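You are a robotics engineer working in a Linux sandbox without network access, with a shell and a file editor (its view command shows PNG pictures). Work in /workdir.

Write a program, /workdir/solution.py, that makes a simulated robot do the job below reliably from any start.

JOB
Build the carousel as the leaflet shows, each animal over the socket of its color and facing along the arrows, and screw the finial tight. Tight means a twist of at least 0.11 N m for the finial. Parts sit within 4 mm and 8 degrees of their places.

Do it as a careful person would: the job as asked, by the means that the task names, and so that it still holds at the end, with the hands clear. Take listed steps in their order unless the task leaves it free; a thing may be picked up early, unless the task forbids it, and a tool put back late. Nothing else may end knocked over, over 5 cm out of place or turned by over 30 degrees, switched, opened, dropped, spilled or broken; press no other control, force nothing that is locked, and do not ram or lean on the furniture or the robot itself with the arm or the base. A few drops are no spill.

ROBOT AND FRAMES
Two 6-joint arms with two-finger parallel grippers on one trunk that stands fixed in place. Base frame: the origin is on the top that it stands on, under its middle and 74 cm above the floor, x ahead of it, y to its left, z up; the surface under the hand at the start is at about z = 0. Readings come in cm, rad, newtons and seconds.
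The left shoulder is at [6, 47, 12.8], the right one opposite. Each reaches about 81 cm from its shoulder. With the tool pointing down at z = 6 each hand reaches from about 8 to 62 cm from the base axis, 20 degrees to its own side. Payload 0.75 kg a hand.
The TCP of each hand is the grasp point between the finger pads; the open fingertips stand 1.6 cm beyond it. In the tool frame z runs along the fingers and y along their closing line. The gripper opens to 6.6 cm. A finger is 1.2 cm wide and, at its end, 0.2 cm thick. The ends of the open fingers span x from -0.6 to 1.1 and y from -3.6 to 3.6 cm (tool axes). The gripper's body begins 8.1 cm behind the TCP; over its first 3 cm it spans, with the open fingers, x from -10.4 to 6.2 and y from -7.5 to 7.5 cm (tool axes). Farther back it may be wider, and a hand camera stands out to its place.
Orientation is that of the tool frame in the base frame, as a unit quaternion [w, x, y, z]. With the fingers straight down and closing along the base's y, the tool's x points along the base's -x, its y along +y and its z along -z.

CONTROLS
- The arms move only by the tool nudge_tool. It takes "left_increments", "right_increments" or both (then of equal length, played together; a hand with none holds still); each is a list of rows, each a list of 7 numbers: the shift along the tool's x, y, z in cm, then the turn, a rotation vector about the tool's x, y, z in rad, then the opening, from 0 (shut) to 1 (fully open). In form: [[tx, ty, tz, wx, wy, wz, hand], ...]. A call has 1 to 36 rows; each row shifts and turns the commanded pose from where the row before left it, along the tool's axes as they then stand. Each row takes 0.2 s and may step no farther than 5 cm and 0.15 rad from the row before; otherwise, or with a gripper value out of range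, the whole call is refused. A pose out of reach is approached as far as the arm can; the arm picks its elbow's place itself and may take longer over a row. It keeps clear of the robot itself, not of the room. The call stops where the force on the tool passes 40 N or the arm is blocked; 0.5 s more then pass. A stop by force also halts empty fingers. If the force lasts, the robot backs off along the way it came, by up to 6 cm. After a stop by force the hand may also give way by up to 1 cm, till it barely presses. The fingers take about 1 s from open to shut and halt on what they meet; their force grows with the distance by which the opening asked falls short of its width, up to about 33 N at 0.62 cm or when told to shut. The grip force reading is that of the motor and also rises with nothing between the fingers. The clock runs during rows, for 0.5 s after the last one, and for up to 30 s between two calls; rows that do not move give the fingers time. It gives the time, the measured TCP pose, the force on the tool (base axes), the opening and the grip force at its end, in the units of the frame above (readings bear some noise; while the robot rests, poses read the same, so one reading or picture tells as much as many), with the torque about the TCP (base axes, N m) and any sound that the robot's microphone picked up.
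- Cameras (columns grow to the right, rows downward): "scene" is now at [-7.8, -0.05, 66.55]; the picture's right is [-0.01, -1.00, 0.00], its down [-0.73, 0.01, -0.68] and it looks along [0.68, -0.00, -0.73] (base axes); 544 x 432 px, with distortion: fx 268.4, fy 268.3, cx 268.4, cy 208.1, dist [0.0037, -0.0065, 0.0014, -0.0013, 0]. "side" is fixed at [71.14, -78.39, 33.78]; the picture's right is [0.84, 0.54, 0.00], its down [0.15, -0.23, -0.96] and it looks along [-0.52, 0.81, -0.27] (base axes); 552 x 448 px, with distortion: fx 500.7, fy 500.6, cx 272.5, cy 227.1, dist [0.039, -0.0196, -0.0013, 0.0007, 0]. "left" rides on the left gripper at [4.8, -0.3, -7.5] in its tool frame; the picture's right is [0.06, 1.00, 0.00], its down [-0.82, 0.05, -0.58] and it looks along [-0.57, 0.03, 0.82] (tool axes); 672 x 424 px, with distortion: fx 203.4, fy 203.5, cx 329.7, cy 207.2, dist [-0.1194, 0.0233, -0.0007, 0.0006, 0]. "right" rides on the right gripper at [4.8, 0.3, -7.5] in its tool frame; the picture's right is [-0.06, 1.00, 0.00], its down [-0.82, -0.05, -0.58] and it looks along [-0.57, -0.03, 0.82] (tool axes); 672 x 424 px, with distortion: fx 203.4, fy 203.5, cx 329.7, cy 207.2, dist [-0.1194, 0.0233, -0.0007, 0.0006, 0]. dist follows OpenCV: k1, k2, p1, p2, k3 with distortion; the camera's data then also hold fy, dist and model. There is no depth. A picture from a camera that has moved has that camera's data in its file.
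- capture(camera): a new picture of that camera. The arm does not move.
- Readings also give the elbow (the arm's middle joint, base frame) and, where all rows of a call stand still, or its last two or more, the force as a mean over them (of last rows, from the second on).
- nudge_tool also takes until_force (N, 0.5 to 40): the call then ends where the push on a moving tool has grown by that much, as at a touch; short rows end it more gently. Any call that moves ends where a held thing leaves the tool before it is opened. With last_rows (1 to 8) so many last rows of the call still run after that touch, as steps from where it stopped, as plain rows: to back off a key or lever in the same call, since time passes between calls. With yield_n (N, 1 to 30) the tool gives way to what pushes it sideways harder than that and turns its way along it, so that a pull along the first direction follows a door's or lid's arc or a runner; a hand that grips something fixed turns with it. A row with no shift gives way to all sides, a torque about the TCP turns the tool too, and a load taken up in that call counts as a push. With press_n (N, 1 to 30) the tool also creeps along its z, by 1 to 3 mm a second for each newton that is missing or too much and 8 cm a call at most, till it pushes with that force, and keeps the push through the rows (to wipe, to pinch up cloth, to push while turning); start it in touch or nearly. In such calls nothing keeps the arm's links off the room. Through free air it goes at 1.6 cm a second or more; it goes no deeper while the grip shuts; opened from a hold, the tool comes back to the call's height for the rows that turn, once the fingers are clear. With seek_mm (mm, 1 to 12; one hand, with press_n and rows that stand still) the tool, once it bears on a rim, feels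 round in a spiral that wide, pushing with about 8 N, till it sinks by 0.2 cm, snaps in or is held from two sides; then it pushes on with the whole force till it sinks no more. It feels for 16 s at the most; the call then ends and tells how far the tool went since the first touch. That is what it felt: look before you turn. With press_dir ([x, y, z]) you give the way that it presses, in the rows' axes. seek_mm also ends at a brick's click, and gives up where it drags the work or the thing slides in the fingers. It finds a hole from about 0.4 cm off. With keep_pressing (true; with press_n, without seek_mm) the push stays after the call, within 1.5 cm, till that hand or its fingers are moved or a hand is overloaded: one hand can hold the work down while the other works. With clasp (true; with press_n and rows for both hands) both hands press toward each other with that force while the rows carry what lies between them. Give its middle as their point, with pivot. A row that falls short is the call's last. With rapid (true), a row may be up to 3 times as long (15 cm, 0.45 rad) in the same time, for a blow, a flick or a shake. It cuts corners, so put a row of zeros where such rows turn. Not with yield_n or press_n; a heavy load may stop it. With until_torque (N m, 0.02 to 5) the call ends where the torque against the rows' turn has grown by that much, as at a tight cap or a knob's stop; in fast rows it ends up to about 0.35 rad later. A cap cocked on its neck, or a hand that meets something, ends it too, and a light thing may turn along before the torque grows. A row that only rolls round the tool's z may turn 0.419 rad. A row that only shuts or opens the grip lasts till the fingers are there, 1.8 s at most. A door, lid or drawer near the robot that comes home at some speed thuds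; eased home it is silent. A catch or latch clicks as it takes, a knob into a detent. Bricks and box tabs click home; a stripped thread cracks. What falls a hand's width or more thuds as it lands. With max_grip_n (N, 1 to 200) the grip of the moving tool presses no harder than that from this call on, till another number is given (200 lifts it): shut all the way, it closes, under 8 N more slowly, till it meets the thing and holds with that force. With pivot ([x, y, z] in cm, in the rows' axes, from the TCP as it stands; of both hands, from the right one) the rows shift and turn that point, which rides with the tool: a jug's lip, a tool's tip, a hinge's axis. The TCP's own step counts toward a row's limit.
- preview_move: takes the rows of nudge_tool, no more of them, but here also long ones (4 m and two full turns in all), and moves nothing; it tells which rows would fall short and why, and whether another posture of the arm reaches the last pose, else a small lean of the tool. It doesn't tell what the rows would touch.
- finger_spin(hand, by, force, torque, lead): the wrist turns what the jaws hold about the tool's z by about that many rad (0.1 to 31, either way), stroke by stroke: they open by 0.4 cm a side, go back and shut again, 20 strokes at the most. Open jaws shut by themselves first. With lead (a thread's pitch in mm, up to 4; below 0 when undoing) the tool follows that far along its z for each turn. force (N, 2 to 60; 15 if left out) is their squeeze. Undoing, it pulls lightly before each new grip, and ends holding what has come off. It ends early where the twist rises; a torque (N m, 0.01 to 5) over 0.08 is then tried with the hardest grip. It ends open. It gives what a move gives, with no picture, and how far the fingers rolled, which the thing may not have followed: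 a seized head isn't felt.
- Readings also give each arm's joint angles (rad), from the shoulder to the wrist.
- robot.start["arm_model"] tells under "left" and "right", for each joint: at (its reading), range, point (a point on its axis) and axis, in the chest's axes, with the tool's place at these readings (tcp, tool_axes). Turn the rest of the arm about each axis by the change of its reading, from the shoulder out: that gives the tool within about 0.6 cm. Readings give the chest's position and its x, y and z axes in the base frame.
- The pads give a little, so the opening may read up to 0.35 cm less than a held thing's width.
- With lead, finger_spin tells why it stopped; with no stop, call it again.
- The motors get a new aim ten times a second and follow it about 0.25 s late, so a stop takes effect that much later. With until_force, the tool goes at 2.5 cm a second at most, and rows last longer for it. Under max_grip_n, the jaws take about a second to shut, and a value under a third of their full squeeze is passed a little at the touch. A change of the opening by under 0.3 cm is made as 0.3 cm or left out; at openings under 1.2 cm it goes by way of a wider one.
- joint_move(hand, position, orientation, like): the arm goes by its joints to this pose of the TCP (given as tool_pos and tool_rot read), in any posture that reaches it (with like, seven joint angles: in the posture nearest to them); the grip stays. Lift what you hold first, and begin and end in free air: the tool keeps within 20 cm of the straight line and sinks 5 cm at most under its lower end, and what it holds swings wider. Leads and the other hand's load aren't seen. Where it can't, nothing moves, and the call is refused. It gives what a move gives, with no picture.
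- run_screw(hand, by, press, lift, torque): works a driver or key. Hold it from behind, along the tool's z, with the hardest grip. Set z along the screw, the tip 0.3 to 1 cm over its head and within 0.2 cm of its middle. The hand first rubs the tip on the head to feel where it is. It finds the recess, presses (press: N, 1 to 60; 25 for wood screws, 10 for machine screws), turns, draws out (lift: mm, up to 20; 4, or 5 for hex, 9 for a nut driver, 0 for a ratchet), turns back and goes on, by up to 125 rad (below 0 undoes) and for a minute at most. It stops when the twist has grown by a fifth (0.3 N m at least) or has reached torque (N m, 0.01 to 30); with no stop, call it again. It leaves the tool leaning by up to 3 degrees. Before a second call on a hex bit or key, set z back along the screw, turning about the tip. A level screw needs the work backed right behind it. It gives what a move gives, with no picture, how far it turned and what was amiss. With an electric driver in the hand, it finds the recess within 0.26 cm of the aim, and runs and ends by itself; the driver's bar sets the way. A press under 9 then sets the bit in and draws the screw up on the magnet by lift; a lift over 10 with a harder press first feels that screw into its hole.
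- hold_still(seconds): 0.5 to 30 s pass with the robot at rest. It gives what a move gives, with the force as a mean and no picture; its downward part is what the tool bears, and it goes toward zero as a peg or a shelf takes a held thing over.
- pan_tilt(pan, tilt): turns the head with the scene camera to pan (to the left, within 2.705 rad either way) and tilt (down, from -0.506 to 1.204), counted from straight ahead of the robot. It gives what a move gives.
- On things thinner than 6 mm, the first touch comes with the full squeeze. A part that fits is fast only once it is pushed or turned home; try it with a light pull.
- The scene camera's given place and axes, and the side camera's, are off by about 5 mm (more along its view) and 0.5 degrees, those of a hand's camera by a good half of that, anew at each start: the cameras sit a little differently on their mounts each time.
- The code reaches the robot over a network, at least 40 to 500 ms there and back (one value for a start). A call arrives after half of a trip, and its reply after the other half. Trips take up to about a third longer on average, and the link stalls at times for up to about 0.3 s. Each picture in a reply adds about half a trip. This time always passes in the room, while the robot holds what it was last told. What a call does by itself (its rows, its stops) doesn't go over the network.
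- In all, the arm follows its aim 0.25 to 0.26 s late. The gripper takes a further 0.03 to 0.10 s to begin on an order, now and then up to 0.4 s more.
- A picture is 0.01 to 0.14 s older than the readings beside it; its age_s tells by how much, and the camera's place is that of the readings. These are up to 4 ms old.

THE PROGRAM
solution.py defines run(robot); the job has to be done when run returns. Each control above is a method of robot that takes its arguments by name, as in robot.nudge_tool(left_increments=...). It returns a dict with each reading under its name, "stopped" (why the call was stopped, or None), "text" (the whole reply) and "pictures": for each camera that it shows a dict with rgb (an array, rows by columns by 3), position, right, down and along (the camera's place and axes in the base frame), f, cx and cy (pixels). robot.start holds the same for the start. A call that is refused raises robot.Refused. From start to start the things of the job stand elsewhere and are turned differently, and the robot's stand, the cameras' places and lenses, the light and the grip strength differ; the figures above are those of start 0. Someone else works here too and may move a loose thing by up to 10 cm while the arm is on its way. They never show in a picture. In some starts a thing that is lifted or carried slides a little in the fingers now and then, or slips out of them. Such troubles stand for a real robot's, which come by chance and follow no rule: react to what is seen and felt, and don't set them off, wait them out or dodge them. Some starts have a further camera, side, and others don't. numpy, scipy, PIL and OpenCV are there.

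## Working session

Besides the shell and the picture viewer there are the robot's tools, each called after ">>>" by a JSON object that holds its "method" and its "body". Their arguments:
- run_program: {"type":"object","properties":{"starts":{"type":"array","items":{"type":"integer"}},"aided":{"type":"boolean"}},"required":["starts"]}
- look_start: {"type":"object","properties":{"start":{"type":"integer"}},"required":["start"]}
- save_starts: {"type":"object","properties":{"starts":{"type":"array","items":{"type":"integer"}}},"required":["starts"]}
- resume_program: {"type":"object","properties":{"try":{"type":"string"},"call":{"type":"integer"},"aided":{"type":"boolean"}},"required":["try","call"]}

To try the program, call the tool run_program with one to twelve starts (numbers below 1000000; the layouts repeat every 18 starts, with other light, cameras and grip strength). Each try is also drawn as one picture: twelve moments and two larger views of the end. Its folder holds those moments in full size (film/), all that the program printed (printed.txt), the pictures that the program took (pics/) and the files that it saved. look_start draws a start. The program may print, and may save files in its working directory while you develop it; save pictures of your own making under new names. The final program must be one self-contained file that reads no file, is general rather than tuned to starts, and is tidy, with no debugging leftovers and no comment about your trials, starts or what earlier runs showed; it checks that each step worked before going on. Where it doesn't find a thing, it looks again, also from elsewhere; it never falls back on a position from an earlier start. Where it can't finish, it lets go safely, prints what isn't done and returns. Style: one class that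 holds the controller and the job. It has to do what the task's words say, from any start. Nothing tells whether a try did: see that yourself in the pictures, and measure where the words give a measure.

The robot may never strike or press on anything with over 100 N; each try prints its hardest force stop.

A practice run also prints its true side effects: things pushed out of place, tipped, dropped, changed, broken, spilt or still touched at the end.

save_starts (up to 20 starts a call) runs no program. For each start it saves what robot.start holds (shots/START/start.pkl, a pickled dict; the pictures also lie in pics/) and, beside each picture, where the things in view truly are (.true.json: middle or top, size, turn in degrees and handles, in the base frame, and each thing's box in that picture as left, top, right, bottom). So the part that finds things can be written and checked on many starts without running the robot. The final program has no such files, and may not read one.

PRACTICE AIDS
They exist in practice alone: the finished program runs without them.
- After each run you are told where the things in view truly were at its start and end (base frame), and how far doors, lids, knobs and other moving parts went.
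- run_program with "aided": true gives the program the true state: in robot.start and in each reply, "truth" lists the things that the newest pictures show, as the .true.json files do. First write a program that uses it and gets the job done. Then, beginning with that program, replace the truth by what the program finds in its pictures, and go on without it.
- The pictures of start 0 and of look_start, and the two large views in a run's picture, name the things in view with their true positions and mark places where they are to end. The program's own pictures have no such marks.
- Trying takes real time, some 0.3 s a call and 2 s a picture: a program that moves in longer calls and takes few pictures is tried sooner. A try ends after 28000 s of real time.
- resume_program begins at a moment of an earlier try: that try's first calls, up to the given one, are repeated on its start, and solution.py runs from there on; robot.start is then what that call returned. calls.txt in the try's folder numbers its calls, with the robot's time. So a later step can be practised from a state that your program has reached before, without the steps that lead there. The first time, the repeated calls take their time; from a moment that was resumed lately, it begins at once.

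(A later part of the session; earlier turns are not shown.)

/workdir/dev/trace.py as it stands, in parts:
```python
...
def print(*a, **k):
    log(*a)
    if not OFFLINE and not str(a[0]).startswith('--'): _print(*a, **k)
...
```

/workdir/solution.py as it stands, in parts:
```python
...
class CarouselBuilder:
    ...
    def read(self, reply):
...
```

```bash
cd /workdir && cmp solution.py runs/037_start110/solution.py && echo same; grep -n "^class \|print(\|open(\|truth\|pickle\|while " solution.py; grep -n "#" solution.py | cut -c1-170; python3 - <<'E'
import ast,re
s=open('solution.py').read(); t=ast.parse(s)
names=set()
for n in ast.walk(t):
    if isinstance(n,(ast.FunctionDef,ast.ClassDef)): names.add(n.name)
for n in t.body:
    if isinstance(n,ast.Assign):
        for x in ast.walk(n.targets[0]):
            if isinstance(x,ast.Name): names.add(x.id)
    if isinstance(n,(ast.Import,ast.ImportFrom)):
        for a in n.names: names.add(a.asname or a.name)
print('unused:',[n for n in names if len(re.findall(r'\b'+n+r'\b',s))<2])
print(len(s.splitlines()),max(map(len,s.splitlines())))
E
```

```text
same
205:    """A figure sawn to a profile; `ends` are pairs of profile points by which it can be taken while it lies flat."""
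829:class Setback(Exception):
833:class CarouselBuilder:
1328:            while not arm.load and len(taken) < count and (vantage := self.vantage(arm, thing, taken)):
1911:            print("Setback:", setback)
1927:        while not self.tight and max(moves.values(), default=0) < MOVES:
1946:            print(f"Not done: the {shape.name}" + (f" at the {socket} socket" if socket else ""))
1947:        print("The carousel is built, and the finial is tight." if self.tight else "Not done: screwing the finial tight")
17:# ------------------------------------------------------------------ geometry
92:# ---------------------------------------------------------------- kinematics
134:# ------------------------------------------------------------------- the kit
135:# The world's origin lies on the table under the mast, with the axes of the work board.
136:# A part's origin is the lower end of its bore, with z along the bore and x toward an animal's nose.
277:# ---------------------------------------------------------------- the gripper
279:# sections of a finger: z, x from and to, y from and to (counted from half the opening)
330:# points between the pads (x and z of the tool), each with its cost
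332:SLACK = 1.3  # how much wider than a part the fingers open
374:# -------------------------------------------------------------------- vision
376:# hue, half its range, least saturation, least brightness
397:    rgb *= np.float32(gain) + rgb ** 3 * np.float32(gain.mean() - gain)  # highlights carry less of the cast
445:        elif paint == "streak":  # white, narrow and brighter than its surroundings, but no stripe of the canopy
774:        favored = shape is FINIAL and k == 0  # its outline says little, and it mostly stands upright
796:# ---------------------------------------------------------------- the builder
801:PEDESTAL = ((12, -12.8, -10.5), (10.6, -10.5, -6), (12, -6, 3))  # radii and heights that a hand keeps from a shoulder
802:# heights at which the tool may cross the table, each with the radius to which the wrist is drawn in
804:REGRASP = 5.0  # what it costs to set a part down on the way
805:STRAINED = 8.0  # what it costs to work at the very limits of an arm
806:FINIAL_FACETS = (43, 88, 118)  # leans, in degrees, at which the finial stays put
807:# target on the board (y toward the arm's side), azimuth from the arm's own (toward its side), tilt, roll
814:# how a part may have slid between the pads: along the tool's x and z, and about its y
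818:DECK_SPOTS = shift(carry(turn(Z, np.pi / 4), lathe([(4.8, 4.6)], sides=4)))  # where a part that has fallen on the platform is sought
819:LOOKING_HEIGHT = 8.0  # keeps a searching hand above whatever may lie on the table unnoticed
820:FIRST_TURN = 42 * DEG  # enough for the finial to catch the thread
821:TWIST = 0.14  # N m at which the finial counts as tight, with a margin over the 0.11 asked for
823:AROUND = np.stack(np.meshgrid(*[np.linspace(-0.6, 0.6, 31)] * 2, [0.0]), -1)[:, :, 0]  # where a mouth may lie from its sighting
824:DABS = (5, 6, 7, 7)  # how often a held part is dabbed at its mouth after each sighting
825:EMPTY = 0.25  # shut fingers that read less than this hold nothing
826:MOVES = 20  # how many moves one step may take
847:        self.shunned = []  # tool poses in which taking a part has failed
850:    # ---- moving the arms
964:    # ---- keeping clear
1056:    # ---- calibration
1165:    # ---- finding the parts
1374:    # ---- planning a part's way to its place
1516:    # ---- handling the parts
1529:        way = UP - tool[:3, 1] * tool[2, 1]  # upward, yet midway between the fingers
1612:    # ---- threading a part
1698:                    arm.hold, arm.share = hold, share  # a rod in the bore may have misled the measurement
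1773:    # ---- checking and mending
1820:    # ---- screwing the finial down
1878:    # ---- the job
unused: ['__init__', 'run']
1955 146
```

>>> {"method": "run_program", "body": {"starts": [108,109,113,115,117,123,4520,77777,31415,902211,600,250001], "aided": false}}

```text
start 108: the program ran to its end; ended at 2135 s after 1062 calls; force stops 0; side effects: none; picture: runs/038_start108/film.png
truly, at the start (base frame, cm): brass washer middle [26.0, 17.0, 2.2], turned -90.0 degrees; carousel platform middle [43.5, 26.5, 2.7], turned -70.0 degrees; column drum middle [51.8, 1.9, 3.0], turned 95.0 degrees; column drum middle [49.9, -2.6, 3.0], turned 5.0 degrees; striped canopy middle [40.7, -16.7, 3.3], turned 7.0 degrees; crown ring middle [54.6, -30.6, 1.2], turned 152.0 degrees; carousel pole middle [29.0, 41.0, 5.8], turned -90.0 degrees; short bead middle [24.3, -23.7, 1.8], turned -170.0 degrees; wooden duck middle [32.6, -35.2, 3.1], turned -50.0 degrees; carousel pole middle [35.0, 41.0, 5.8], turned -90.0 degrees; long bead middle [21.1, -7.0, 1.4], turned 125.0 degrees; wooden whale middle [29.5, 30.0, 2.8], turned 101.0 degrees; carousel pole middle [41.0, 41.0, 5.8], turned -90.0 degrees; short bead middle [46.8, -36.1, 1.8], turned -2.0 degrees; wooden rabbit middle [24.6, 39.4, 3.2], turned 97.0 degrees; carousel pole middle [47.0, 41.0, 5.8], turned -90.0 degrees
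truly, at the end (base frame, cm): brass washer middle [34.5, 4.7, 3.6], turned 169.0 degrees; carousel platform middle [34.4, 4.8, 5.3], turned -179.0 degrees; column drum middle [34.4, 4.8, 8.6], turned 122.0 degrees; column drum middle [34.5, 4.8, 12.2], turned 20.0 degrees; striped canopy middle [34.4, 4.7, 16.1], turned -42.0 degrees; crown ring middle [34.4, 4.7, 18.8], turned -160.0 degrees; carousel pole middle [28.7, 4.7, 9.2], turned -15.0 degrees; short bead middle [34.3, 10.6, 6.6], turned 159.0 degrees; wooden duck middle [34.3, 10.5, 9.1], turned -179.0 degrees; carousel pole middle [34.6, -1.1, 9.2], turned -146.0 degrees; long bead middle [28.7, 4.6, 7.4], turned 134.0 degrees; wooden whale middle [28.7, 4.7, 10.4], turned -90.0 degrees; carousel pole middle [40.3, 4.9, 9.2], turned 144.0 degrees; short bead middle [34.6, -1.1, 6.6], turned 44.0 degrees; wooden rabbit middle [34.5, -1.1, 9.2], turned 0.0 degrees; carousel pole middle [34.4, 10.5, 9.2], turned -124.0 degrees
Setback: the pole does not go in
Setback: the short bead does not go in
The carousel is built, and the finial is tight.

start 109: the program ran to its end; ended at 1774 s after 1070 calls; force stops 0; side effects: none; picture: runs/038_start109/film.png
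truly, at the start (base frame, cm): brass washer middle [26.0, 17.0, 2.2], turned -90.0 degrees; carousel platform middle [43.5, 26.5, 2.7], turned -70.0 degrees; column drum middle [49.2, 0.0, 3.0], turned -90.0 degrees; column drum middle [51.3, 10.9, 3.0], turned -161.0 degrees; striped canopy middle [41.8, -16.7, 3.3], turned -167.0 degrees; crown ring middle [54.4, -34.2, 1.2], turned 106.0 degrees; carousel pole middle [29.0, 41.0, 5.8], turned -90.0 degrees; short bead middle [22.8, -34.1, 1.8], turned -52.0 degrees; wooden duck middle [18.6, -4.1, 0.8], turned 65.0 degrees; carousel pole middle [35.0, 41.0, 5.8], turned -90.0 degrees; long bead middle [26.7, -25.5, 2.6], turned 18.0 degrees; wooden whale middle [20.4, 16.2, 1.9], turned -49.0 degrees; carousel pole middle [41.0, 41.0, 5.8], turned -90.0 degrees; short bead middle [46.9, -40.6, 0.6], turned 45.0 degrees; wooden rabbit middle [24.9, 31.6, 3.2], turned 143.0 degrees; carousel pole middle [47.0, 41.0, 5.8], turned -90.0 degrees
truly, at the end (base frame, cm): brass washer middle [34.5, 4.7, 3.6], turned -14.0 degrees; carousel platform middle [34.4, 4.7, 5.3], turned 177.0 degrees; column drum middle [34.4, 4.6, 8.6], turned -58.0 degrees; column drum middle [34.4, 4.7, 12.2], turned -124.0 degrees; striped canopy middle [34.4, 4.7, 16.1], turned -116.0 degrees; crown ring middle [34.4, 4.7, 18.8], turned 149.0 degrees; carousel pole middle [28.7, 5.0, 9.2], turned 87.0 degrees; short bead middle [34.8, 10.5, 6.6], turned 167.0 degrees; wooden duck middle [34.8, 10.4, 9.1], turned 176.0 degrees; carousel pole middle [34.2, -1.1, 9.2], turned 3.0 degrees; long bead middle [28.7, 5.0, 7.4], turned 93.0 degrees; wooden whale middle [28.7, 4.9, 10.4], turned -92.0 degrees; carousel pole middle [40.3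, 4.4, 9.2], turned 130.0 degrees; short bead middle [34.2, -1.1, 6.6], turned -96.0 degrees; wooden rabbit middle [34.2, -1.0, 9.2], turned -4.0 degrees; carousel pole middle [34.9, 10.4, 9.2], turned -139.0 degrees
Setback: the pole does not go in
Setback: the short bead does not go in
Setback: the rabbit does not go in
Setback: the snail does not go in
The carousel is built, and the finial is tight.

start 113: the program ran to its end; ended at 4622 s after 2479 calls; force stops 0; side effects: none; picture: runs/038_start113/film.png
truly, at the start (base frame, cm): brass washer middle [26.0, 17.0, 2.2], turned -90.0 degrees; carousel platform middle [43.5, 26.5, 2.7], turned -70.0 degrees; column drum middle [50.4, 3.4, 3.0], turned -112.0 degrees; column drum middle [51.1, 9.3, 3.0], turned -76.0 degrees; striped canopy middle [43.5, -17.5, 3.3], turned -90.0 degrees; crown ring middle [54.3, -34.6, 1.2], turned 71.0 degrees; carousel pole middle [29.0, 41.0, 5.8], turned -90.0 degrees; short bead middle [19.2, -25.9, 0.6], turned -157.0 degrees; wooden duck middle [30.9, -40.0, 0.8], turned -31.0 degrees; carousel pole middle [35.0, 41.0, 5.8], turned -90.0 degrees; long bead middle [23.8, -10.5, 2.6], turned -63.0 degrees; wooden whale middle [16.3, -7.2, 1.6], turned -32.0 degrees; carousel pole middle [41.0, 41.0, 5.8], turned -90.0 degrees; short bead middle [39.2, -36.1, 1.8], turned -85.0 degrees; wooden rabbit middle [19.7, 41.1, 2.0], turned -14.0 degrees; carousel pole middle [47.0, 41.0, 5.8], turned -90.0 degrees
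truly, at the end (base frame, cm): brass washer middle [34.6, 4.2, 3.6], turned 173.0 degrees; carousel platform middle [34.5, 4.2, 5.3], turned 173.0 degrees; column drum middle [34.5, 4.2, 8.6], turned -60.0 degrees; column drum middle [34.5, 4.2, 12.2], turned -15.0 degrees; striped canopy middle [43.5, -17.5, 3.3], turned -90.0 degrees; crown ring middle [54.3, -34.6, 1.2], turned 74.0 degrees; carousel pole middle [28.8, 4.9, 9.2], turned 88.0 degrees; short bead middle [35.2, 9.9, 6.6], turned 14.0 degrees; wooden duck middle [12.5, -19.7, 1.9], turned 61.0 degrees; carousel pole middle [34.0, -1.5, 9.2], turned 2.0 degrees; long bead middle [28.7, 4.9, 7.4], turned -23.0 degrees; wooden whale middle [16.3, -7.2, 1.6], turned -32.0 degrees; carousel pole middle [40.2, 3.5, 9.2], turned -117.0 degrees; short bead middle [33.9, -1.5, 6.6], turned -92.0 degrees; wooden rabbit middle [33.9, -1.5, 9.2], turned -9.0 degrees; carousel pole middle [35.2, 10.0, 9.2], turned 115.0 degrees
Setback: the pole does not go in
Setback: the long bead does not go in
Setback: the long bead does not go in
Setback: the duck is not in view
Setback: the duck is not in view
Setback: the duck is not in view
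Setback: the duck is not in view
Setback: the duck is not in view
Setback: the duck is not in view
Setback: the duck is not in view
Setback: the duck is not in view
Setback: the duck is not in view
Setback: the duck is not in view
Setback: the duck is not in view
Setback: the duck is not in view
Setback: the duck is not in view
Setback: the duck is not in view
Setback: the duck is not in view
Setback: the duck is not in view
Setback: the duck is not in view
Setback: the duck is not in view
Setback: the duck is not in view
Not done: the duck at the yellow socket
Not done: the snail at the green socket
Not done: the whale at the blue socket
Not done: the canopy
Not done: the crown ring
Not done: the finial
Not done: screwing the finial tight

start 115: the program ran to its end; ended at 1799 s after 1102 calls; force stops 0; side effects: none; picture: runs/038_start115/film.png
truly, at the start (base frame, cm): brass washer middle [26.0, 17.0, 2.2], turned -90.0 degrees; carousel platform middle [43.5, 26.5, 2.7], turned -70.0 degrees; column drum middle [52.1, -0.7, 3.0], turned -90.0 degrees; column drum middle [49.2, 9.0, 3.0], turned -90.0 degrees; striped canopy middle [41.5, -17.7, 3.3], turned -176.0 degrees; crown ring middle [41.0, -38.2, 1.3], turned -166.0 degrees; carousel pole middle [29.0, 41.0, 5.8], turned -90.0 degrees; short bead middle [27.6, -21.2, 1.8], turned 79.0 degrees; wooden duck middle [20.3, -20.8, 1.9], turned 51.0 degrees; carousel pole middle [35.0, 41.0, 5.8], turned -90.0 degrees; long bead middle [22.8, -13.4, 2.6], turned -114.0 degrees; wooden whale middle [16.7, 22.9, 1.6], turned 104.0 degrees; carousel pole middle [41.0, 41.0, 5.8], turned -90.0 degrees; short bead middle [36.9, -31.2, 1.8], turned 148.0 degrees; wooden rabbit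 middle [18.8, 36.8, 0.8], turned -99.0 degrees; carousel pole middle [47.0, 41.0, 5.8], turned -90.0 degrees
truly, at the end (base frame, cm): brass washer middle [34.7, 4.5, 3.6], turned 165.0 degrees; carousel platform middle [34.7, 4.5, 5.3], turned -177.0 degrees; column drum middle [34.7, 4.5, 8.6], turned -108.0 degrees; column drum middle [34.7, 4.5, 12.2], turned -63.0 degrees; striped canopy middle [34.7, 4.5, 16.1], turned -128.0 degrees; crown ring middle [34.7, 4.5, 18.8], turned -32.0 degrees; carousel pole middle [28.9, 4.2, 9.2], turned -105.0 degrees; short bead middle [34.4, 10.3, 6.6], turned 119.0 degrees; wooden duck middle [34.4, 10.2, 9.1], turned -177.0 degrees; carousel pole middle [35.1, -1.2, 9.2], turned -152.0 degrees; long bead middle [28.9, 4.2, 7.4], turned -68.0 degrees; wooden whale middle [28.9, 4.1, 10.4], turned -87.0 degrees; carousel pole middle [40.5, 4.9, 9.2], turned 141.0 degrees; short bead middle [35.1, -1.2, 6.6], turned -132.0 degrees; wooden rabbit middle [35.1, -1.1, 9.2], turned 4.0 degrees; carousel pole middle [34.4, 10.3, 9.2], turned -128.0 degrees
Setback: the teal drum is no longer where it was
Setback: the short bead does not go in
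Setback: the short bead does not go in
Setback: the crown ring does not go in
The carousel is built, and the finial is tight.

start 117: the program ran to its end; ended at 4093 s after 2212 calls; force stops 0; side effects: none; picture: runs/038_start117/film.png
truly, at the start (base frame, cm): brass washer middle [21.0, 12.0, 2.2], turned -90.0 degrees; carousel platform middle [38.5, 21.5, 2.7], turned -70.0 degrees; column drum middle [46.9, -7.2, 3.0], turned 162.0 degrees; column drum middle [44.1, 5.4, 3.0], turned -90.0 degrees; striped canopy middle [38.5, -22.5, 3.3], turned -90.0 degrees; crown ring middle [46.4, -40.3, 1.8], turned 48.0 degrees; carousel pole middle [24.0, 36.0, 5.8], turned -90.0 degrees; short bead middle [15.1, -9.9, 0.6], turned -91.0 degrees; wooden duck middle [28.6, -38.3, 3.1], turned -117.0 degrees; carousel pole middle [30.0, 36.0, 5.8], turned -90.0 degrees; long bead middle [17.7, -5.7, 2.6], turned -118.0 degrees; wooden whale middle [15.2, 1.8, 1.6], turned -52.0 degrees; carousel pole middle [36.0, 36.0, 5.8], turned -90.0 degrees; short bead middle [40.9, -33.9, 1.8], turned 91.0 degrees; wooden rabbit middle [21.7, 32.0, 3.2], turned 16.0 degrees; carousel pole middle [42.0, 36.0, 5.8], turned -90.0 degrees
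truly, at the end (base frame, cm): brass washer middle [29.6, -0.4, 3.6], turned -26.0 degrees; carousel platform middle [29.6, -0.4, 5.3], turned -175.0 degrees; column drum middle [29.6, -0.4, 8.6], turned 161.0 degrees; column drum middle [29.7, -0.4, 12.2], turned -40.0 degrees; striped canopy middle [29.7, -0.4, 16.1], turned -104.0 degrees; crown ring middle [29.7, -0.4, 18.8], turned -175.0 degrees; carousel pole middle [23.9, -1.0, 9.2], turned -4.0 degrees; short bead middle [29.2, 5.4, 6.6], turned -1.0 degrees; wooden duck middle [29.2, 5.5, 9.1], turned -174.0 degrees; carousel pole middle [30.2, -6.0, 9.2], turned -10.0 degrees; long bead middle [35.5, 0.1, 7.4], turned -36.0 degrees; wooden whale middle [23.8, -1.1, 10.4], turned -85.0 degrees; carousel pole middle [35.5, 0.2, 9.2], turned -98.0 degrees; short bead middle [30.1, -6.2, 6.6], turned 59.0 degrees; wooden rabbit middle [30.2, -6.0, 9.2], turned 5.0 degrees; carousel pole middle [29.2, 5.5, 9.2], turned -24.0 degrees
Setback: the teal drum does not go in
Setback: the teal drum does not go in
Setback: the teal drum does not go in
Setback: the long bead does not go in
Setback: the long bead does not go in
Setback: the snail does not go in
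Setback: the finial is not in view
Setback: the finial is not in view
Setback: the finial is not in view
Setback: the finial is not in view
Setback: the finial is not in view
Setback: the finial is not in view
Setback: the finial is not in view
Setback: the finial is no longer where it was
Setback: the finial is not in view
Setback: the finial is not in view
Setback: the finial is not in view
Setback: the finial is not in view
Setback: the finial is not in view
Setback: the finial is not in view
Setback: the finial is not in view
Setback: the finial is not in view
Setback: the finial is not in view
Setback: the finial is no longer where it was
Setback: the finial is not in view
Setback: the finial is not in view
Not done: the finial
Not done: screwing the finial tight

start 123: the program ran to its end; ended at 1837 s after 1099 calls; force stops 0; side effects: none; picture: runs/038_start123/film.png
truly, at the start (base frame, cm): brass washer middle [26.0, 17.0, 2.2], turned -90.0 degrees; carousel platform middle [43.5, 26.5, 2.7], turned -70.0 degrees; column drum middle [50.2, -5.4, 3.0], turned 39.0 degrees; column drum middle [46.7, 11.2, 3.0], turned -128.0 degrees; striped canopy middle [43.5, -17.5, 3.3], turned -90.0 degrees; crown ring middle [36.5, -38.8, 1.3], turned -1.0 degrees; carousel pole middle [29.0, 41.0, 5.8], turned -90.0 degrees; short bead middle [15.5, -35.2, 0.6], turned -24.0 degrees; wooden duck middle [29.2, -30.0, 3.1], turned 144.0 degrees; carousel pole middle [35.0, 41.0, 5.8], turned -90.0 degrees; long bead middle [22.8, -25.9, 2.6], turned -101.0 degrees; wooden whale middle [20.1, 7.0, 0.8], turned 93.0 degrees; carousel pole middle [41.0, 41.0, 5.8], turned -90.0 degrees; short bead middle [36.3, -29.9, 1.8], turned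 165.0 degrees; wooden rabbit middle [25.0, 23.8, 3.2], turned -130.0 degrees; carousel pole middle [47.0, 41.0, 5.8], turned -90.0 degrees
truly, at the end (base frame, cm): brass washer middle [34.6, 4.6, 3.6], turned 170.0 degrees; carousel platform middle [34.6, 4.6, 5.3], turned 171.0 degrees; column drum middle [34.6, 4.6, 8.6], turned 59.0 degrees; column drum middle [34.6, 4.6, 12.2], turned -61.0 degrees; striped canopy middle [34.6, 4.6, 16.1], turned -40.0 degrees; crown ring middle [34.6, 4.6, 18.8], turned -165.0 degrees; carousel pole middle [28.9, 5.4, 9.2], turned 170.0 degrees; short bead middle [35.4, 10.2, 6.6], turned 87.0 degrees; wooden duck middle [35.4, 10.3, 9.1], turned 175.0 degrees; carousel pole middle [33.7, -1.2, 9.2], turned 6.0 degrees; long bead middle [40.2, 3.8, 7.4], turned 29.0 degrees; wooden whale middle [28.9, 5.4, 10.4], turned -98.0 degrees; carousel pole middle [40.3, 3.8, 9.2], turned -116.0 degrees; short bead middle [33.7, -1.1, 6.6], turned -53.0 degrees; wooden rabbit middle [33.7, -1.1, 9.2], turned -9.0 degrees; carousel pole middle [35.4, 10.3, 9.2], turned 110.0 degrees
Setback: the left arm stopped: short of its goal
Setback: the snail does not go in
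Setback: the snail does not go in
The carousel is built, and the finial is tight.

start 4520: the program ran to its end; ended at 2100 s after 1167 calls; force stops 0; side effects: none; picture: runs/038_start4520/film.png
truly, at the start (base frame, cm): brass washer middle [26.0, 17.0, 2.2], turned -90.0 degrees; carousel platform middle [43.5, 26.5, 2.7], turned -70.0 degrees; column drum middle [46.3, 11.8, 3.0], turned -66.0 degrees; column drum middle [51.0, 5.9, 3.0], turned -54.0 degrees; striped canopy middle [43.5, -17.5, 3.3], turned -90.0 degrees; crown ring middle [47.2, -39.2, 0.6], turned -114.0 degrees; carousel pole middle [29.0, 41.0, 5.8], turned -90.0 degrees; short bead middle [26.3, -18.8, 1.8], turned 93.0 degrees; wooden duck middle [18.3, -21.3, 0.8], turned 93.0 degrees; carousel pole middle [35.0, 41.0, 5.8], turned -90.0 degrees; long bead middle [29.3, -36.1, 2.6], turned -19.0 degrees; wooden whale middle [30.1, 18.7, 2.8], turned 93.0 degrees; carousel pole middle [41.0, 41.0, 5.8], turned -90.0 degrees; short bead middle [54.6, -38.8, 0.6], turned -92.0 degrees; wooden rabbit middle [17.1, 29.8, 2.0], turned -64.0 degrees; carousel pole middle [47.0, 41.0, 5.8], turned -90.0 degrees
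truly, at the end (base frame, cm): brass washer middle [34.6, 4.6, 3.6], turned 155.0 degrees; carousel platform middle [34.6, 4.7, 5.3], turned 79.0 degrees; column drum middle [34.6, 4.7, 8.6], turned -11.0 degrees; column drum middle [34.6, 4.7, 12.2], turned -24.0 degrees; striped canopy middle [34.6, 4.6, 16.1], turned -155.0 degrees; crown ring middle [34.7, 4.6, 18.8], turned -128.0 degrees; carousel pole middle [35.7, 10.2, 9.2], turned -176.0 degrees; short bead middle [40.4, 3.6, 6.6], turned 35.0 degrees; wooden duck middle [40.5, 3.7, 9.1], turned 77.0 degrees; carousel pole middle [29.0, 5.7, 9.2], turned -32.0 degrees; long bead middle [35.7, 10.3, 7.4], turned 77.0 degrees; wooden whale middle [35.8, 10.1, 10.4], turned 169.0 degrees; carousel pole middle [33.7, -0.9, 9.2], turned -30.0 degrees; short bead middle [29.0, 5.8, 6.6], turned -48.0 degrees; wooden rabbit middle [28.9, 5.9, 9.2], turned -102.0 degrees; carousel pole middle [40.4, 3.6, 9.2], turned 122.0 degrees
Setback: the pole does not go in
Setback: the long bead does not go in
Setback: the long bead does not go in
Setback: the duck does not go in
The carousel is built, and the finial is tight.

start 77777: the program ran to its end; ended at 1957 s after 1179 calls; force stops 0; side effects: none; picture: runs/038_start77777/film.png
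truly, at the start (base frame, cm): brass washer middle [26.0, 17.0, 2.2], turned -90.0 degrees; carousel platform middle [43.5, 26.5, 2.7], turned -70.0 degrees; column drum middle [51.0, -3.0, 3.0], turned 44.0 degrees; column drum middle [46.0, 6.0, 3.0], turned 9.0 degrees; striped canopy middle [43.5, -17.5, 3.3], turned -90.0 degrees; crown ring middle [51.7, -34.5, 1.8], turned 127.0 degrees; carousel pole middle [29.0, 41.0, 5.8], turned -90.0 degrees; short bead middle [22.6, -29.0, 1.8], turned -9.0 degrees; wooden duck middle [20.4, -38.2, 1.9], turned 139.0 degrees; carousel pole middle [35.0, 41.0, 5.8], turned -90.0 degrees; long bead middle [16.6, -30.7, 1.4], turned -174.0 degrees; wooden whale middle [35.1, 44.5, 2.8], turned -14.0 degrees; carousel pole middle [41.0, 41.0, 5.8], turned -90.0 degrees; short bead middle [35.3, -31.4, 1.8], turned -110.0 degrees; wooden rabbit middle [24.6, 30.9, 3.2], turned 133.0 degrees; carousel pole middle [47.0, 41.0, 5.8], turned -90.0 degrees
truly, at the end (base frame, cm): brass washer middle [34.4, 4.7, 3.6], turned 165.0 degrees; carousel platform middle [34.5, 4.6, 5.3], turned 178.0 degrees; column drum middle [34.5, 4.6, 8.6], turned 102.0 degrees; column drum middle [34.5, 4.6, 12.2], turned 79.0 degrees; striped canopy middle [34.5, 4.7, 16.1], turned -39.0 degrees; crown ring middle [34.5, 4.7, 18.8], turned -157.0 degrees; carousel pole middle [28.7, 4.7, 9.2], turned -176.0 degrees; short bead middle [34.7, 10.4, 6.6], turned 42.0 degrees; wooden duck middle [34.8, 10.4, 9.1], turned 176.0 degrees; carousel pole middle [34.2, -1.2, 9.2], turned 9.0 degrees; long bead middle [40.2, 4.4, 7.4], turned -15.0 degrees; wooden whale middle [28.7, 4.7, 10.4], turned -92.0 degrees; carousel pole middle [40.2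, 4.5, 9.2], turned -113.0 degrees; short bead middle [34.3, -1.2, 6.6], turned -139.0 degrees; wooden rabbit middle [34.3, -1.3, 9.2], turned -6.0 degrees; carousel pole middle [34.8, 10.4, 9.2], turned 115.0 degrees
Setback: the short bead does not go in
Setback: the short bead does not go in
Setback: the short bead does not go in
Setback: the long bead does not go in
Setback: the rabbit does not go in
Setback: the rabbit does not go in
Setback: the snail does not go in
The carousel is built, and the finial is tight.

start 31415: the program ran to its end; ended at 1853 s after 977 calls; force stops 0; side effects: none; picture: runs/038_start31415/film.png
truly, at the start (base frame, cm): brass washer middle [26.0, 17.0, 2.2], turned -90.0 degrees; carousel platform middle [43.5, 26.5, 2.7], turned -70.0 degrees; column drum middle [50.4, 3.4, 3.0], turned -112.0 degrees; column drum middle [51.1, 9.3, 3.0], turned -76.0 degrees; striped canopy middle [43.5, -17.5, 3.3], turned -90.0 degrees; crown ring middle [54.3, -34.6, 1.2], turned 71.0 degrees; carousel pole middle [29.0, 41.0, 5.8], turned -90.0 degrees; short bead middle [19.2, -25.9, 0.6], turned -157.0 degrees; wooden duck middle [30.9, -40.0, 0.8], turned -31.0 degrees; carousel pole middle [35.0, 41.0, 5.8], turned -90.0 degrees; long bead middle [23.8, -10.5, 2.6], turned -63.0 degrees; wooden whale middle [16.3, -7.2, 1.6], turned -32.0 degrees; carousel pole middle [41.0, 41.0, 5.8], turned -90.0 degrees; short bead middle [39.2, -36.1, 1.8], turned -85.0 degrees; wooden rabbit middle [19.7, 41.1, 2.0], turned -14.0 degrees; carousel pole middle [47.0, 41.0, 5.8], turned -90.0 degrees
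truly, at the end (base frame, cm): brass washer middle [34.4, 4.5, 3.6], turned 161.0 degrees; carousel platform middle [34.4, 4.6, 5.3], turned 171.0 degrees; column drum middle [34.4, 4.6, 8.6], turned -64.0 degrees; column drum middle [34.4, 4.6, 12.2], turned -24.0 degrees; striped canopy middle [34.4, 4.6, 16.1], turned -16.0 degrees; crown ring middle [34.4, 4.5, 18.8], turned 149.0 degrees; carousel pole middle [28.7, 5.6, 9.2], turned -96.0 degrees; short bead middle [35.4, 10.3, 6.6], turned 23.0 degrees; wooden duck middle [35.4, 10.2, 9.1], turned 172.0 degrees; carousel pole middle [33.4, -1.2, 9.2], turned -2.0 degrees; long bead middle [28.7, 5.5, 7.4], turned -45.0 degrees; wooden whale middle [28.8, 5.6, 10.4], turned -99.0 degrees; carousel pole middle [40.2, 3.6, 9.2], turned -110.0 degrees; short bead middle [33.5, -1.1, 6.6], turned -137.0 degrees; wooden rabbit middle [33.4, -1.1, 9.2], turned -13.0 degrees; carousel pole middle [35.4, 10.2, 9.2], turned 102.0 degrees
Setback: the yellow drum does not go in
Setback: the short bead does not go in
Setback: the short bead does not go in
The carousel is built, and the finial is tight.

start 902211: the program ran to its end; ended at 1834 s after 1184 calls; force stops 0; side effects: none; picture: runs/038_start902211/film.png
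truly, at the start (base frame, cm): brass washer middle [26.0, 17.0, 2.2], turned -90.0 degrees; carousel platform middle [43.5, 26.5, 2.7], turned -70.0 degrees; column drum middle [50.2, -5.4, 3.0], turned 39.0 degrees; column drum middle [46.7, 11.2, 3.0], turned -128.0 degrees; striped canopy middle [43.5, -17.5, 3.3], turned -90.0 degrees; crown ring middle [36.5, -38.8, 1.3], turned -1.0 degrees; carousel pole middle [29.0, 41.0, 5.8], turned -90.0 degrees; short bead middle [15.5, -35.2, 0.6], turned -24.0 degrees; wooden duck middle [29.2, -30.0, 3.1], turned 144.0 degrees; carousel pole middle [35.0, 41.0, 5.8], turned -90.0 degrees; long bead middle [22.8, -25.9, 2.6], turned -101.0 degrees; wooden whale middle [20.1, 7.0, 0.8], turned 93.0 degrees; carousel pole middle [41.0, 41.0, 5.8], turned -90.0 degrees; short bead middle [36.3, -29.9, 1.8], turned 165.0 degrees; wooden rabbit middle [25.0, 23.8, 3.2], turned -130.0 degrees; carousel pole middle [47.0, 41.0, 5.8], turned -90.0 degrees
truly, at the end (base frame, cm): brass washer middle [34.6, 4.6, 3.6], turned 149.0 degrees; carousel platform middle [34.6, 4.6, 5.3], turned 168.0 degrees; column drum middle [34.6, 4.6, 8.6], turned 69.0 degrees; column drum middle [34.6, 4.6, 12.2], turned 142.0 degrees; striped canopy middle [34.5, 4.6, 16.1], turned -36.0 degrees; crown ring middle [34.5, 4.6, 18.8], turned -164.0 degrees; carousel pole middle [29.0, 5.7, 9.2], turned 171.0 degrees; short bead middle [35.8, 10.2, 6.6], turned 110.0 degrees; wooden duck middle [35.8, 10.2, 9.1], turned 166.0 degrees; carousel pole middle [33.3, -1.1, 9.2], turned -9.0 degrees; long bead middle [40.2, 3.4, 7.4], turned -158.0 degrees; wooden whale middle [29.0, 5.6, 10.4], turned -101.0 degrees; carousel pole middle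 [40.2, 3.4, 9.2], turned -118.0 degrees; short bead middle [33.3, -1.1, 6.6], turned -53.0 degrees; wooden rabbit middle [33.3, -1.0, 9.2], turned -15.0 degrees; carousel pole middle [35.8, 10.3, 9.2], turned -149.0 degrees
Setback: the whale does not go in
Setback: the whale does not go in
Setback: the whale does not go in
Setback: the whale does not show in its place
The carousel is built, and the finial is tight.

start 600: the program ran to its end; ended at 2514 s after 1341 calls; force stops 0; side effects: none; picture: runs/038_start600/film.png
truly, at the start (base frame, cm): brass washer middle [26.0, 12.0, 2.2], turned -90.0 degrees; carousel platform middle [43.5, 21.5, 2.7], turned -70.0 degrees; column drum middle [49.1, 5.4, 3.0], turned -13.0 degrees; column drum middle [48.5, -0.6, 3.0], turned 0.0 degrees; striped canopy middle [43.5, -22.5, 3.3], turned -90.0 degrees; crown ring middle [36.8, -43.3, 1.3], turned 20.0 degrees; carousel pole middle [29.0, 36.0, 5.8], turned -90.0 degrees; short bead middle [30.6, -31.3, 1.8], turned -4.0 degrees; wooden duck middle [20.0, -12.2, 0.8], turned -64.0 degrees; carousel pole middle [35.0, 36.0, 5.8], turned -90.0 degrees; long bead middle [20.4, -31.9, 1.4], turned 81.0 degrees; wooden whale middle [26.9, 43.9, 0.8], turned -21.0 degrees; carousel pole middle [41.0, 36.0, 5.8], turned -90.0 degrees; short bead middle [54.7, -39.5, 0.6], turned 166.0 degrees; wooden rabbit middle [17.9, 13.0, 2.0], turned 12.0 degrees; carousel pole middle [47.0, 36.0, 5.8], turned -90.0 degrees
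truly, at the end (base frame, cm): brass washer middle [34.3, -0.6, 3.6], turned -16.0 degrees; carousel platform middle [34.3, -0.6, 5.3], turned 167.0 degrees; column drum middle [34.3, -0.6, 8.6], turned 19.0 degrees; column drum middle [34.3, -0.6, 12.2], turned 19.0 degrees; striped canopy middle [34.3, -0.5, 16.1], turned -155.0 degrees; crown ring middle [34.3, -0.5, 18.8], turned 137.0 degrees; carousel pole middle [28.8, 0.7, 9.2], turned -96.0 degrees; short bead middle [35.7, 5.0, 6.6], turned 65.0 degrees; wooden duck middle [35.7, 5.0, 9.1], turned 167.0 degrees; carousel pole middle [33.0, -6.3, 9.2], turned -28.0 degrees; long bead middle [28.8, 0.7, 7.4], turned -91.0 degrees; wooden whale middle [28.9, 0.7, 10.4], turned -103.0 degrees; carousel pole middle [40.0, -2.0, 9.2], turned -123.0 degrees; short bead middle [33.0, -6.3, 6.6], turned 54.0 degrees; wooden rabbit middle [32.9, -6.3, 9.2], turned -13.0 degrees; carousel pole middle [35.7, 5.0, 9.2], turned -177.0 degrees
Setback: the left arm stopped: stopped in row 6 (left hand): the held thing left the tool; the commanded pose is now the measured one
Setback: the short bead does not go in
Setback: the short bead does not go in
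Setback: the rabbit does not show in its place
Setback: the whale does not go in
Setback: the whale does not show in its place
Setback: the whale does not show in its place
Setback: the canopy does not go in
Setback: the crown ring does not go in
Setback: the crown ring does not go in
The carousel is built, and the finial is tight.

start 250001: the program ran to its end; ended at 1119 s after 674 calls; force stops 0; side effects: none; picture: runs/038_start250001/film.png
truly, at the start (base frame, cm): brass washer middle [26.0, 17.0, 2.2], turned -90.0 degrees; carousel platform middle [43.5, 26.5, 2.7], turned -70.0 degrees; column drum middle [51.0, -3.0, 3.0], turned 44.0 degrees; column drum middle [46.0, 6.0, 3.0], turned 9.0 degrees; striped canopy middle [43.5, -17.5, 3.3], turned -90.0 degrees; crown ring middle [51.7, -34.5, 1.8], turned 127.0 degrees; carousel pole middle [29.0, 41.0, 5.8], turned -90.0 degrees; short bead middle [22.6, -29.0, 1.8], turned -9.0 degrees; wooden duck middle [20.4, -38.2, 1.9], turned 139.0 degrees; carousel pole middle [35.0, 41.0, 5.8], turned -90.0 degrees; long bead middle [16.6, -30.7, 1.4], turned -174.0 degrees; wooden whale middle [35.1, 44.5, 2.8], turned -14.0 degrees; carousel pole middle [41.0, 41.0, 5.8], turned -90.0 degrees; short bead middle [35.3, -31.4, 1.8], turned -110.0 degrees; wooden rabbit middle [24.6, 30.9, 3.2], turned 133.0 degrees; carousel pole middle [47.0, 41.0, 5.8], turned -90.0 degrees
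truly, at the end (base frame, cm): brass washer middle [34.2, 3.9, 4.0], turned 176.0 degrees; carousel platform middle [12.9, 14.8, 1.5], turned -93.0 degrees; column drum middle [49.1, 24.0, 2.6], turned 148.0 degrees; column drum middle [54.1, 18.4, 2.5], turned 34.0 degrees; striped canopy middle [43.5, -17.6, 3.3], turned -90.0 degrees; crown ring middle [51.7, -34.6, 1.8], turned 127.0 degrees; carousel pole middle [12.5, 9.0, 5.4], turned 21.0 degrees; short bead middle [22.6, -29.1, 1.8], turned -9.0 degrees; wooden duck middle [20.4, -38.2, 1.9], turned 139.0 degrees; carousel pole middle [18.7, 14.4, 5.4], turned -73.0 degrees; long bead middle [16.6, -30.7, 1.4], turned -174.0 degrees; wooden whale middle [35.1, 44.4, 2.8], turned -14.0 degrees; carousel pole middle [13.3, 20.6, 5.4], turned -139.0 degrees; short bead middle [35.3, -31.5, 1.8], turned -109.0 degrees; wooden rabbit middle [24.6, 30.8, 3.2], turned 133.0 degrees; carousel pole middle [38.9, 2.0, 4.1], turned -57.0 degrees
Setback: the left arm stopped: stopped in row 5 (left hand): the held thing left the tool; the commanded pose is now the measured one
Setback: the pole does not go in
Setback: the pole does not go in
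Setback: the pole does not go in
Setback: the pole does not go in
Setback: the pole does not go in
Setback: the pole does not go in
Setback: the pole does not go in
Setback: the pole does not show in its place
Setback: no way to take the pole to its place
Setback: no way to take the pole to its place
Setback: no way to take the pole to its place
Setback: no way to take the pole to its place
Setback: no way to take the pole to its place
Setback: no way to take the pole to its place
Not done: the pole at the yellow socket
Not done: the short bead at the yellow socket
Not done: the short bead at the pink socket
Not done: the long bead at the green socket
Not done: the long bead at the blue socket
Not done: the rabbit at the pink socket
Not done: the duck at the yellow socket
Not done: the snail at the green socket
Not done: the whale at the blue socket
Not done: the canopy
Not done: the crown ring
Not done: the finial
Not done: screwing the finial tight
```

View /workdir/runs/038_start250001/film.png

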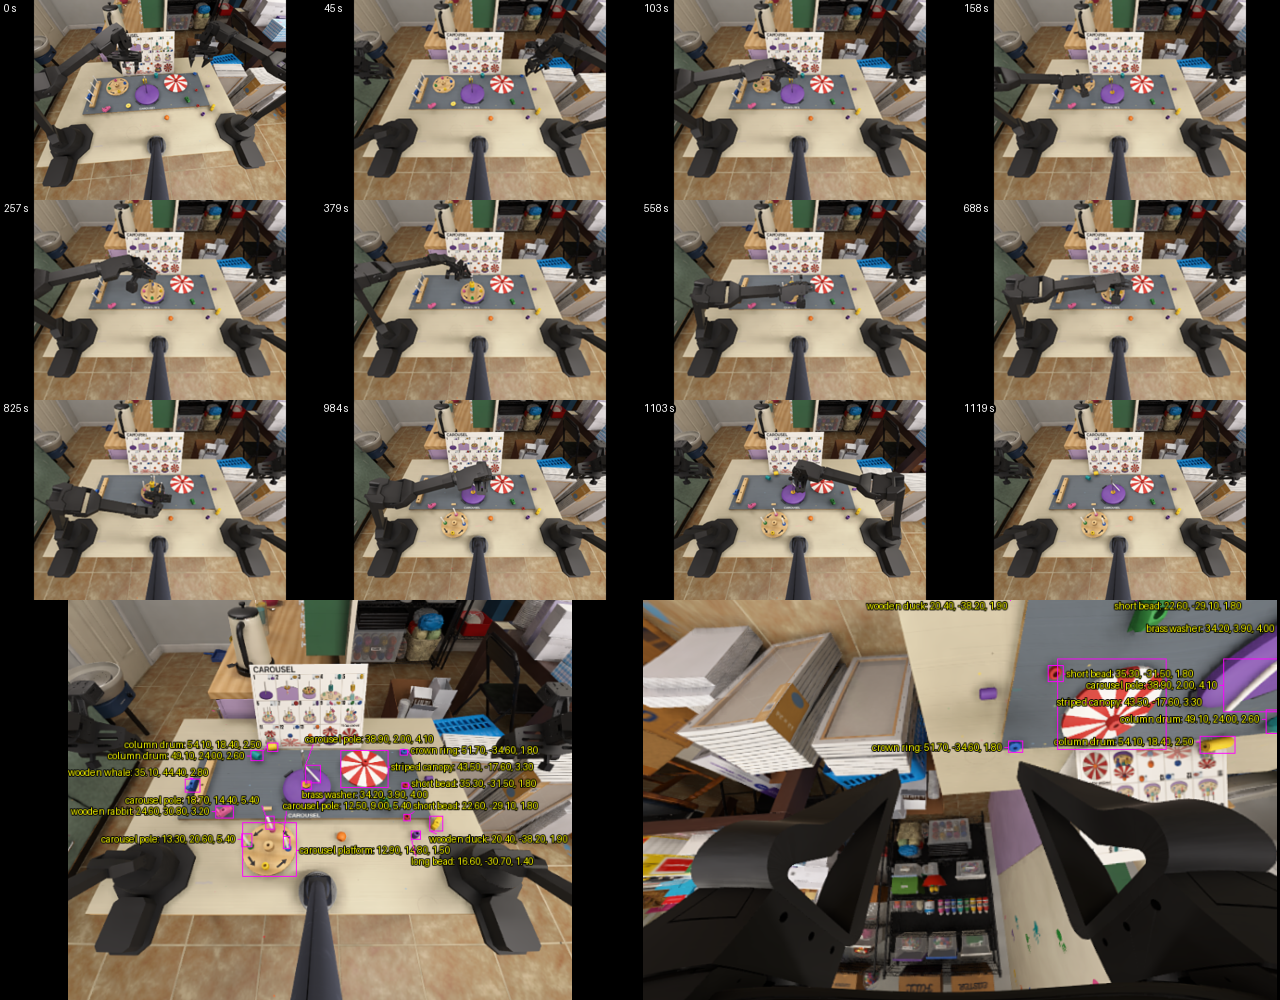

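```bash
cd /workdir; cat > t96.py <<'E'
# montage of a run's own pictures: t96.py RUN first last [step] [cams]
import sys,glob,os,cv2,numpy as np
run,a,b=sys.argv[1],int(sys.argv[2]),int(sys.argv[3]); step=int(sys.argv[4]) if len(sys.argv)>4 else 1; cams=sys.argv[5].split(',') if len(sys.argv)>5 else ['left','right','scene']
n=lambda f:int(os.path.basename(f).split('_')[0])
P=[f for f in sorted(glob.glob('runs/%s/pics/*.png'%run),key=n) if a<=n(f)<=b and any(c in os.path.basename(f) for c in cams)][::step][:30]
W=int(os.environ.get('W',320)); c=int(os.environ.get('C',5)); T=[]
for f in P:
    im=cv2.imread(f)
    if 'scene' not in f and not os.environ.get('FULL'): im=im[20:340,130:540]
    t=cv2.resize(im,(W,int(W*.78))); cv2.putText(t,os.path.basename(f)[:-4],(4,16),0,.55,(0,255,0),2); T.append(t)
cv2.imwrite(os.environ.get('O','v/a.png'),np.vstack([np.hstack((T+[T[0]*0]*c)[i:i+c]) for i in range(0,len(T),c)])); print(len(P))
E
for r in 113 117 250001; do ls runs/038_start$r/pics/*scene.png | sed 's/.*\///; s/_scene.png//' | sort -n | tr '\n' ' '; echo; done; python3 - <<'E'
import cv2,glob,numpy as np
T=[cv2.imread(sorted(glob.glob('/workdir/runs/038_start%s/film/*.png'%r))[-1]) for r in (113,117)]
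cv2.imwrite('/workdir/v/b.png',cv2.resize(np.hstack(T),None,fx=1.3,fy=1.3))
E
```

```text
000 008 053 095 132 175 211 239 271 297 364 397 422 461 537 606 629 650 673 692 776 797 873 893 970 990 1068 1088 1164 1184 1262 1282 1359 1380 1457 1477 1560 1580 1657 1677 1758 1778 1854 1875 1956 1976 2051 2071 2146 2166 2241 2261 2337 2357 2440 2461 
000 008 053 097 140 303 354 399 427 458 494 532 579 714 744 771 800 840 859 928 963 988 1028 1039 1096 1107 1164 1175 1233 1244 1300 1311 1368 1379 1435 1447 1504 1516 1527 1583 1594 1650 1661 1717 1728 1785 1796 1850 1861 1918 1929 1985 1996 2052 2063 2120 2132 2143 2199 2210 
000 008 053 088 111 146 185 223 270 306 341 518 603 653 663 707 715 717 719 721 
```

View /workdir/v/b.png

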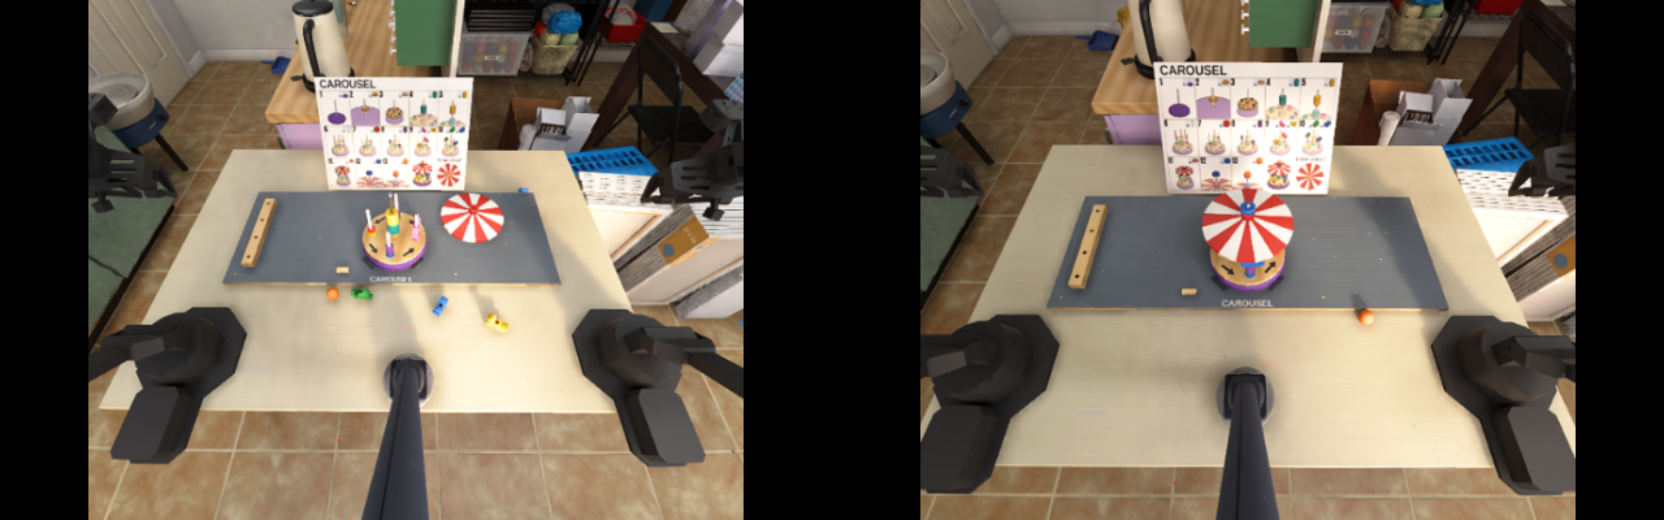

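```bash
cd /workdir && awk '$2>815 && $2<990' runs/038_start250001/calls.txt | awk '{printf "%s:%s:%s ", $1,$2,substr($4,1,3)}'; echo; python3 t96.py 038_start250001 515 625 1; O=v/b.png C=6 W=260 python3 t96.py 038_start113 625 720 1; O=v/c.png C=6 W=260 python3 t96.py 038_start117 1025 1100 1
```

```text
493:816.4:nud 494:817.8:nud 495:819.5:nud 496:820.9:nud 497:824.7:nud 498:826.5:nud 499:827.9:nud 500:829.5:nud 501:831.1:nud 502:832.5:nud 503:836.4:nud 504:838.2:nud 505:839.6:nud 506:840.8:nud 507:840.9:cap 508:842.0:nud 509:843.2:nud 510:844.1:nud 511:844.2:cap 512:845.6:nud 513:846.4:nud 514:846.5:cap 515:847.8:nud 516:848.6:nud 517:849.9:nud 518:851.3:nud 519:852.7:nud 520:854.3:nud 521:855.5:nud 522:858.1:nud 523:859.1:nud 524:859.2:cap 525:860.3:nud 526:861.5:nud 527:862.4:nud 528:862.5:cap 529:864.0:nud 530:864.1:cap 531:865.2:nud 532:866.0:nud 533:866.8:nud 534:867.7:nud 535:869.3:nud 536:870.3:nud 537:870.4:cap 538:871.5:nud 539:872.8:nud 540:873.6:nud 541:873.7:cap 542:880.9:nud 543:881.0:cap 544:882.8:nud 545:884.0:nud 546:885.2:nud 547:886.8:nud 548:887.9:nud 549:888.0:cap 550:891.0:nud 551:891.1:cap 552:895.6:nud 553:895.8:cap 554:899.5:nud 555:899.6:cap 556:900.1:cap 557:903.5:nud 558:903.6:cap 559:907.9:nud 560:908.0:cap 561:912.3:nud 562:912.4:cap 563:915.5:nud 564:915.6:cap 565:922.5:nud 566:922.6:cap 567:923.7:nud 568:924.9:nud 569:926.1:nud 570:927.8:nud 571:927.9:cap 572:937.0:nud 573:938.8:nud 574:938.9:cap 575:940.8:nud 576:941.6:nud 577:941.7:cap 578:942.7:nud 579:944.3:nud 580:945.9:nud 581:947.4:nud 582:949.0:nud 583:951.4:nud 584:955.4:nud 585:956.8:nud 586:958.1:nud 587:959.9:nud 588:960.9:nud 589:961.0:cap 590:962.1:nud 591:963.3:nud 592:964.7:nud 593:964.8:cap 594:966.3:nud 595:966.4:cap 596:970.5:nud 597:970.6:cap 598:971.7:nud 599:971.8:cap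 600:977.3:nud 601:977.4:cap 602:982.9:nud 603:983.0:cap 604:984.1:nud 605:984.2:cap 606:988.9:nud 
28
30
30
```

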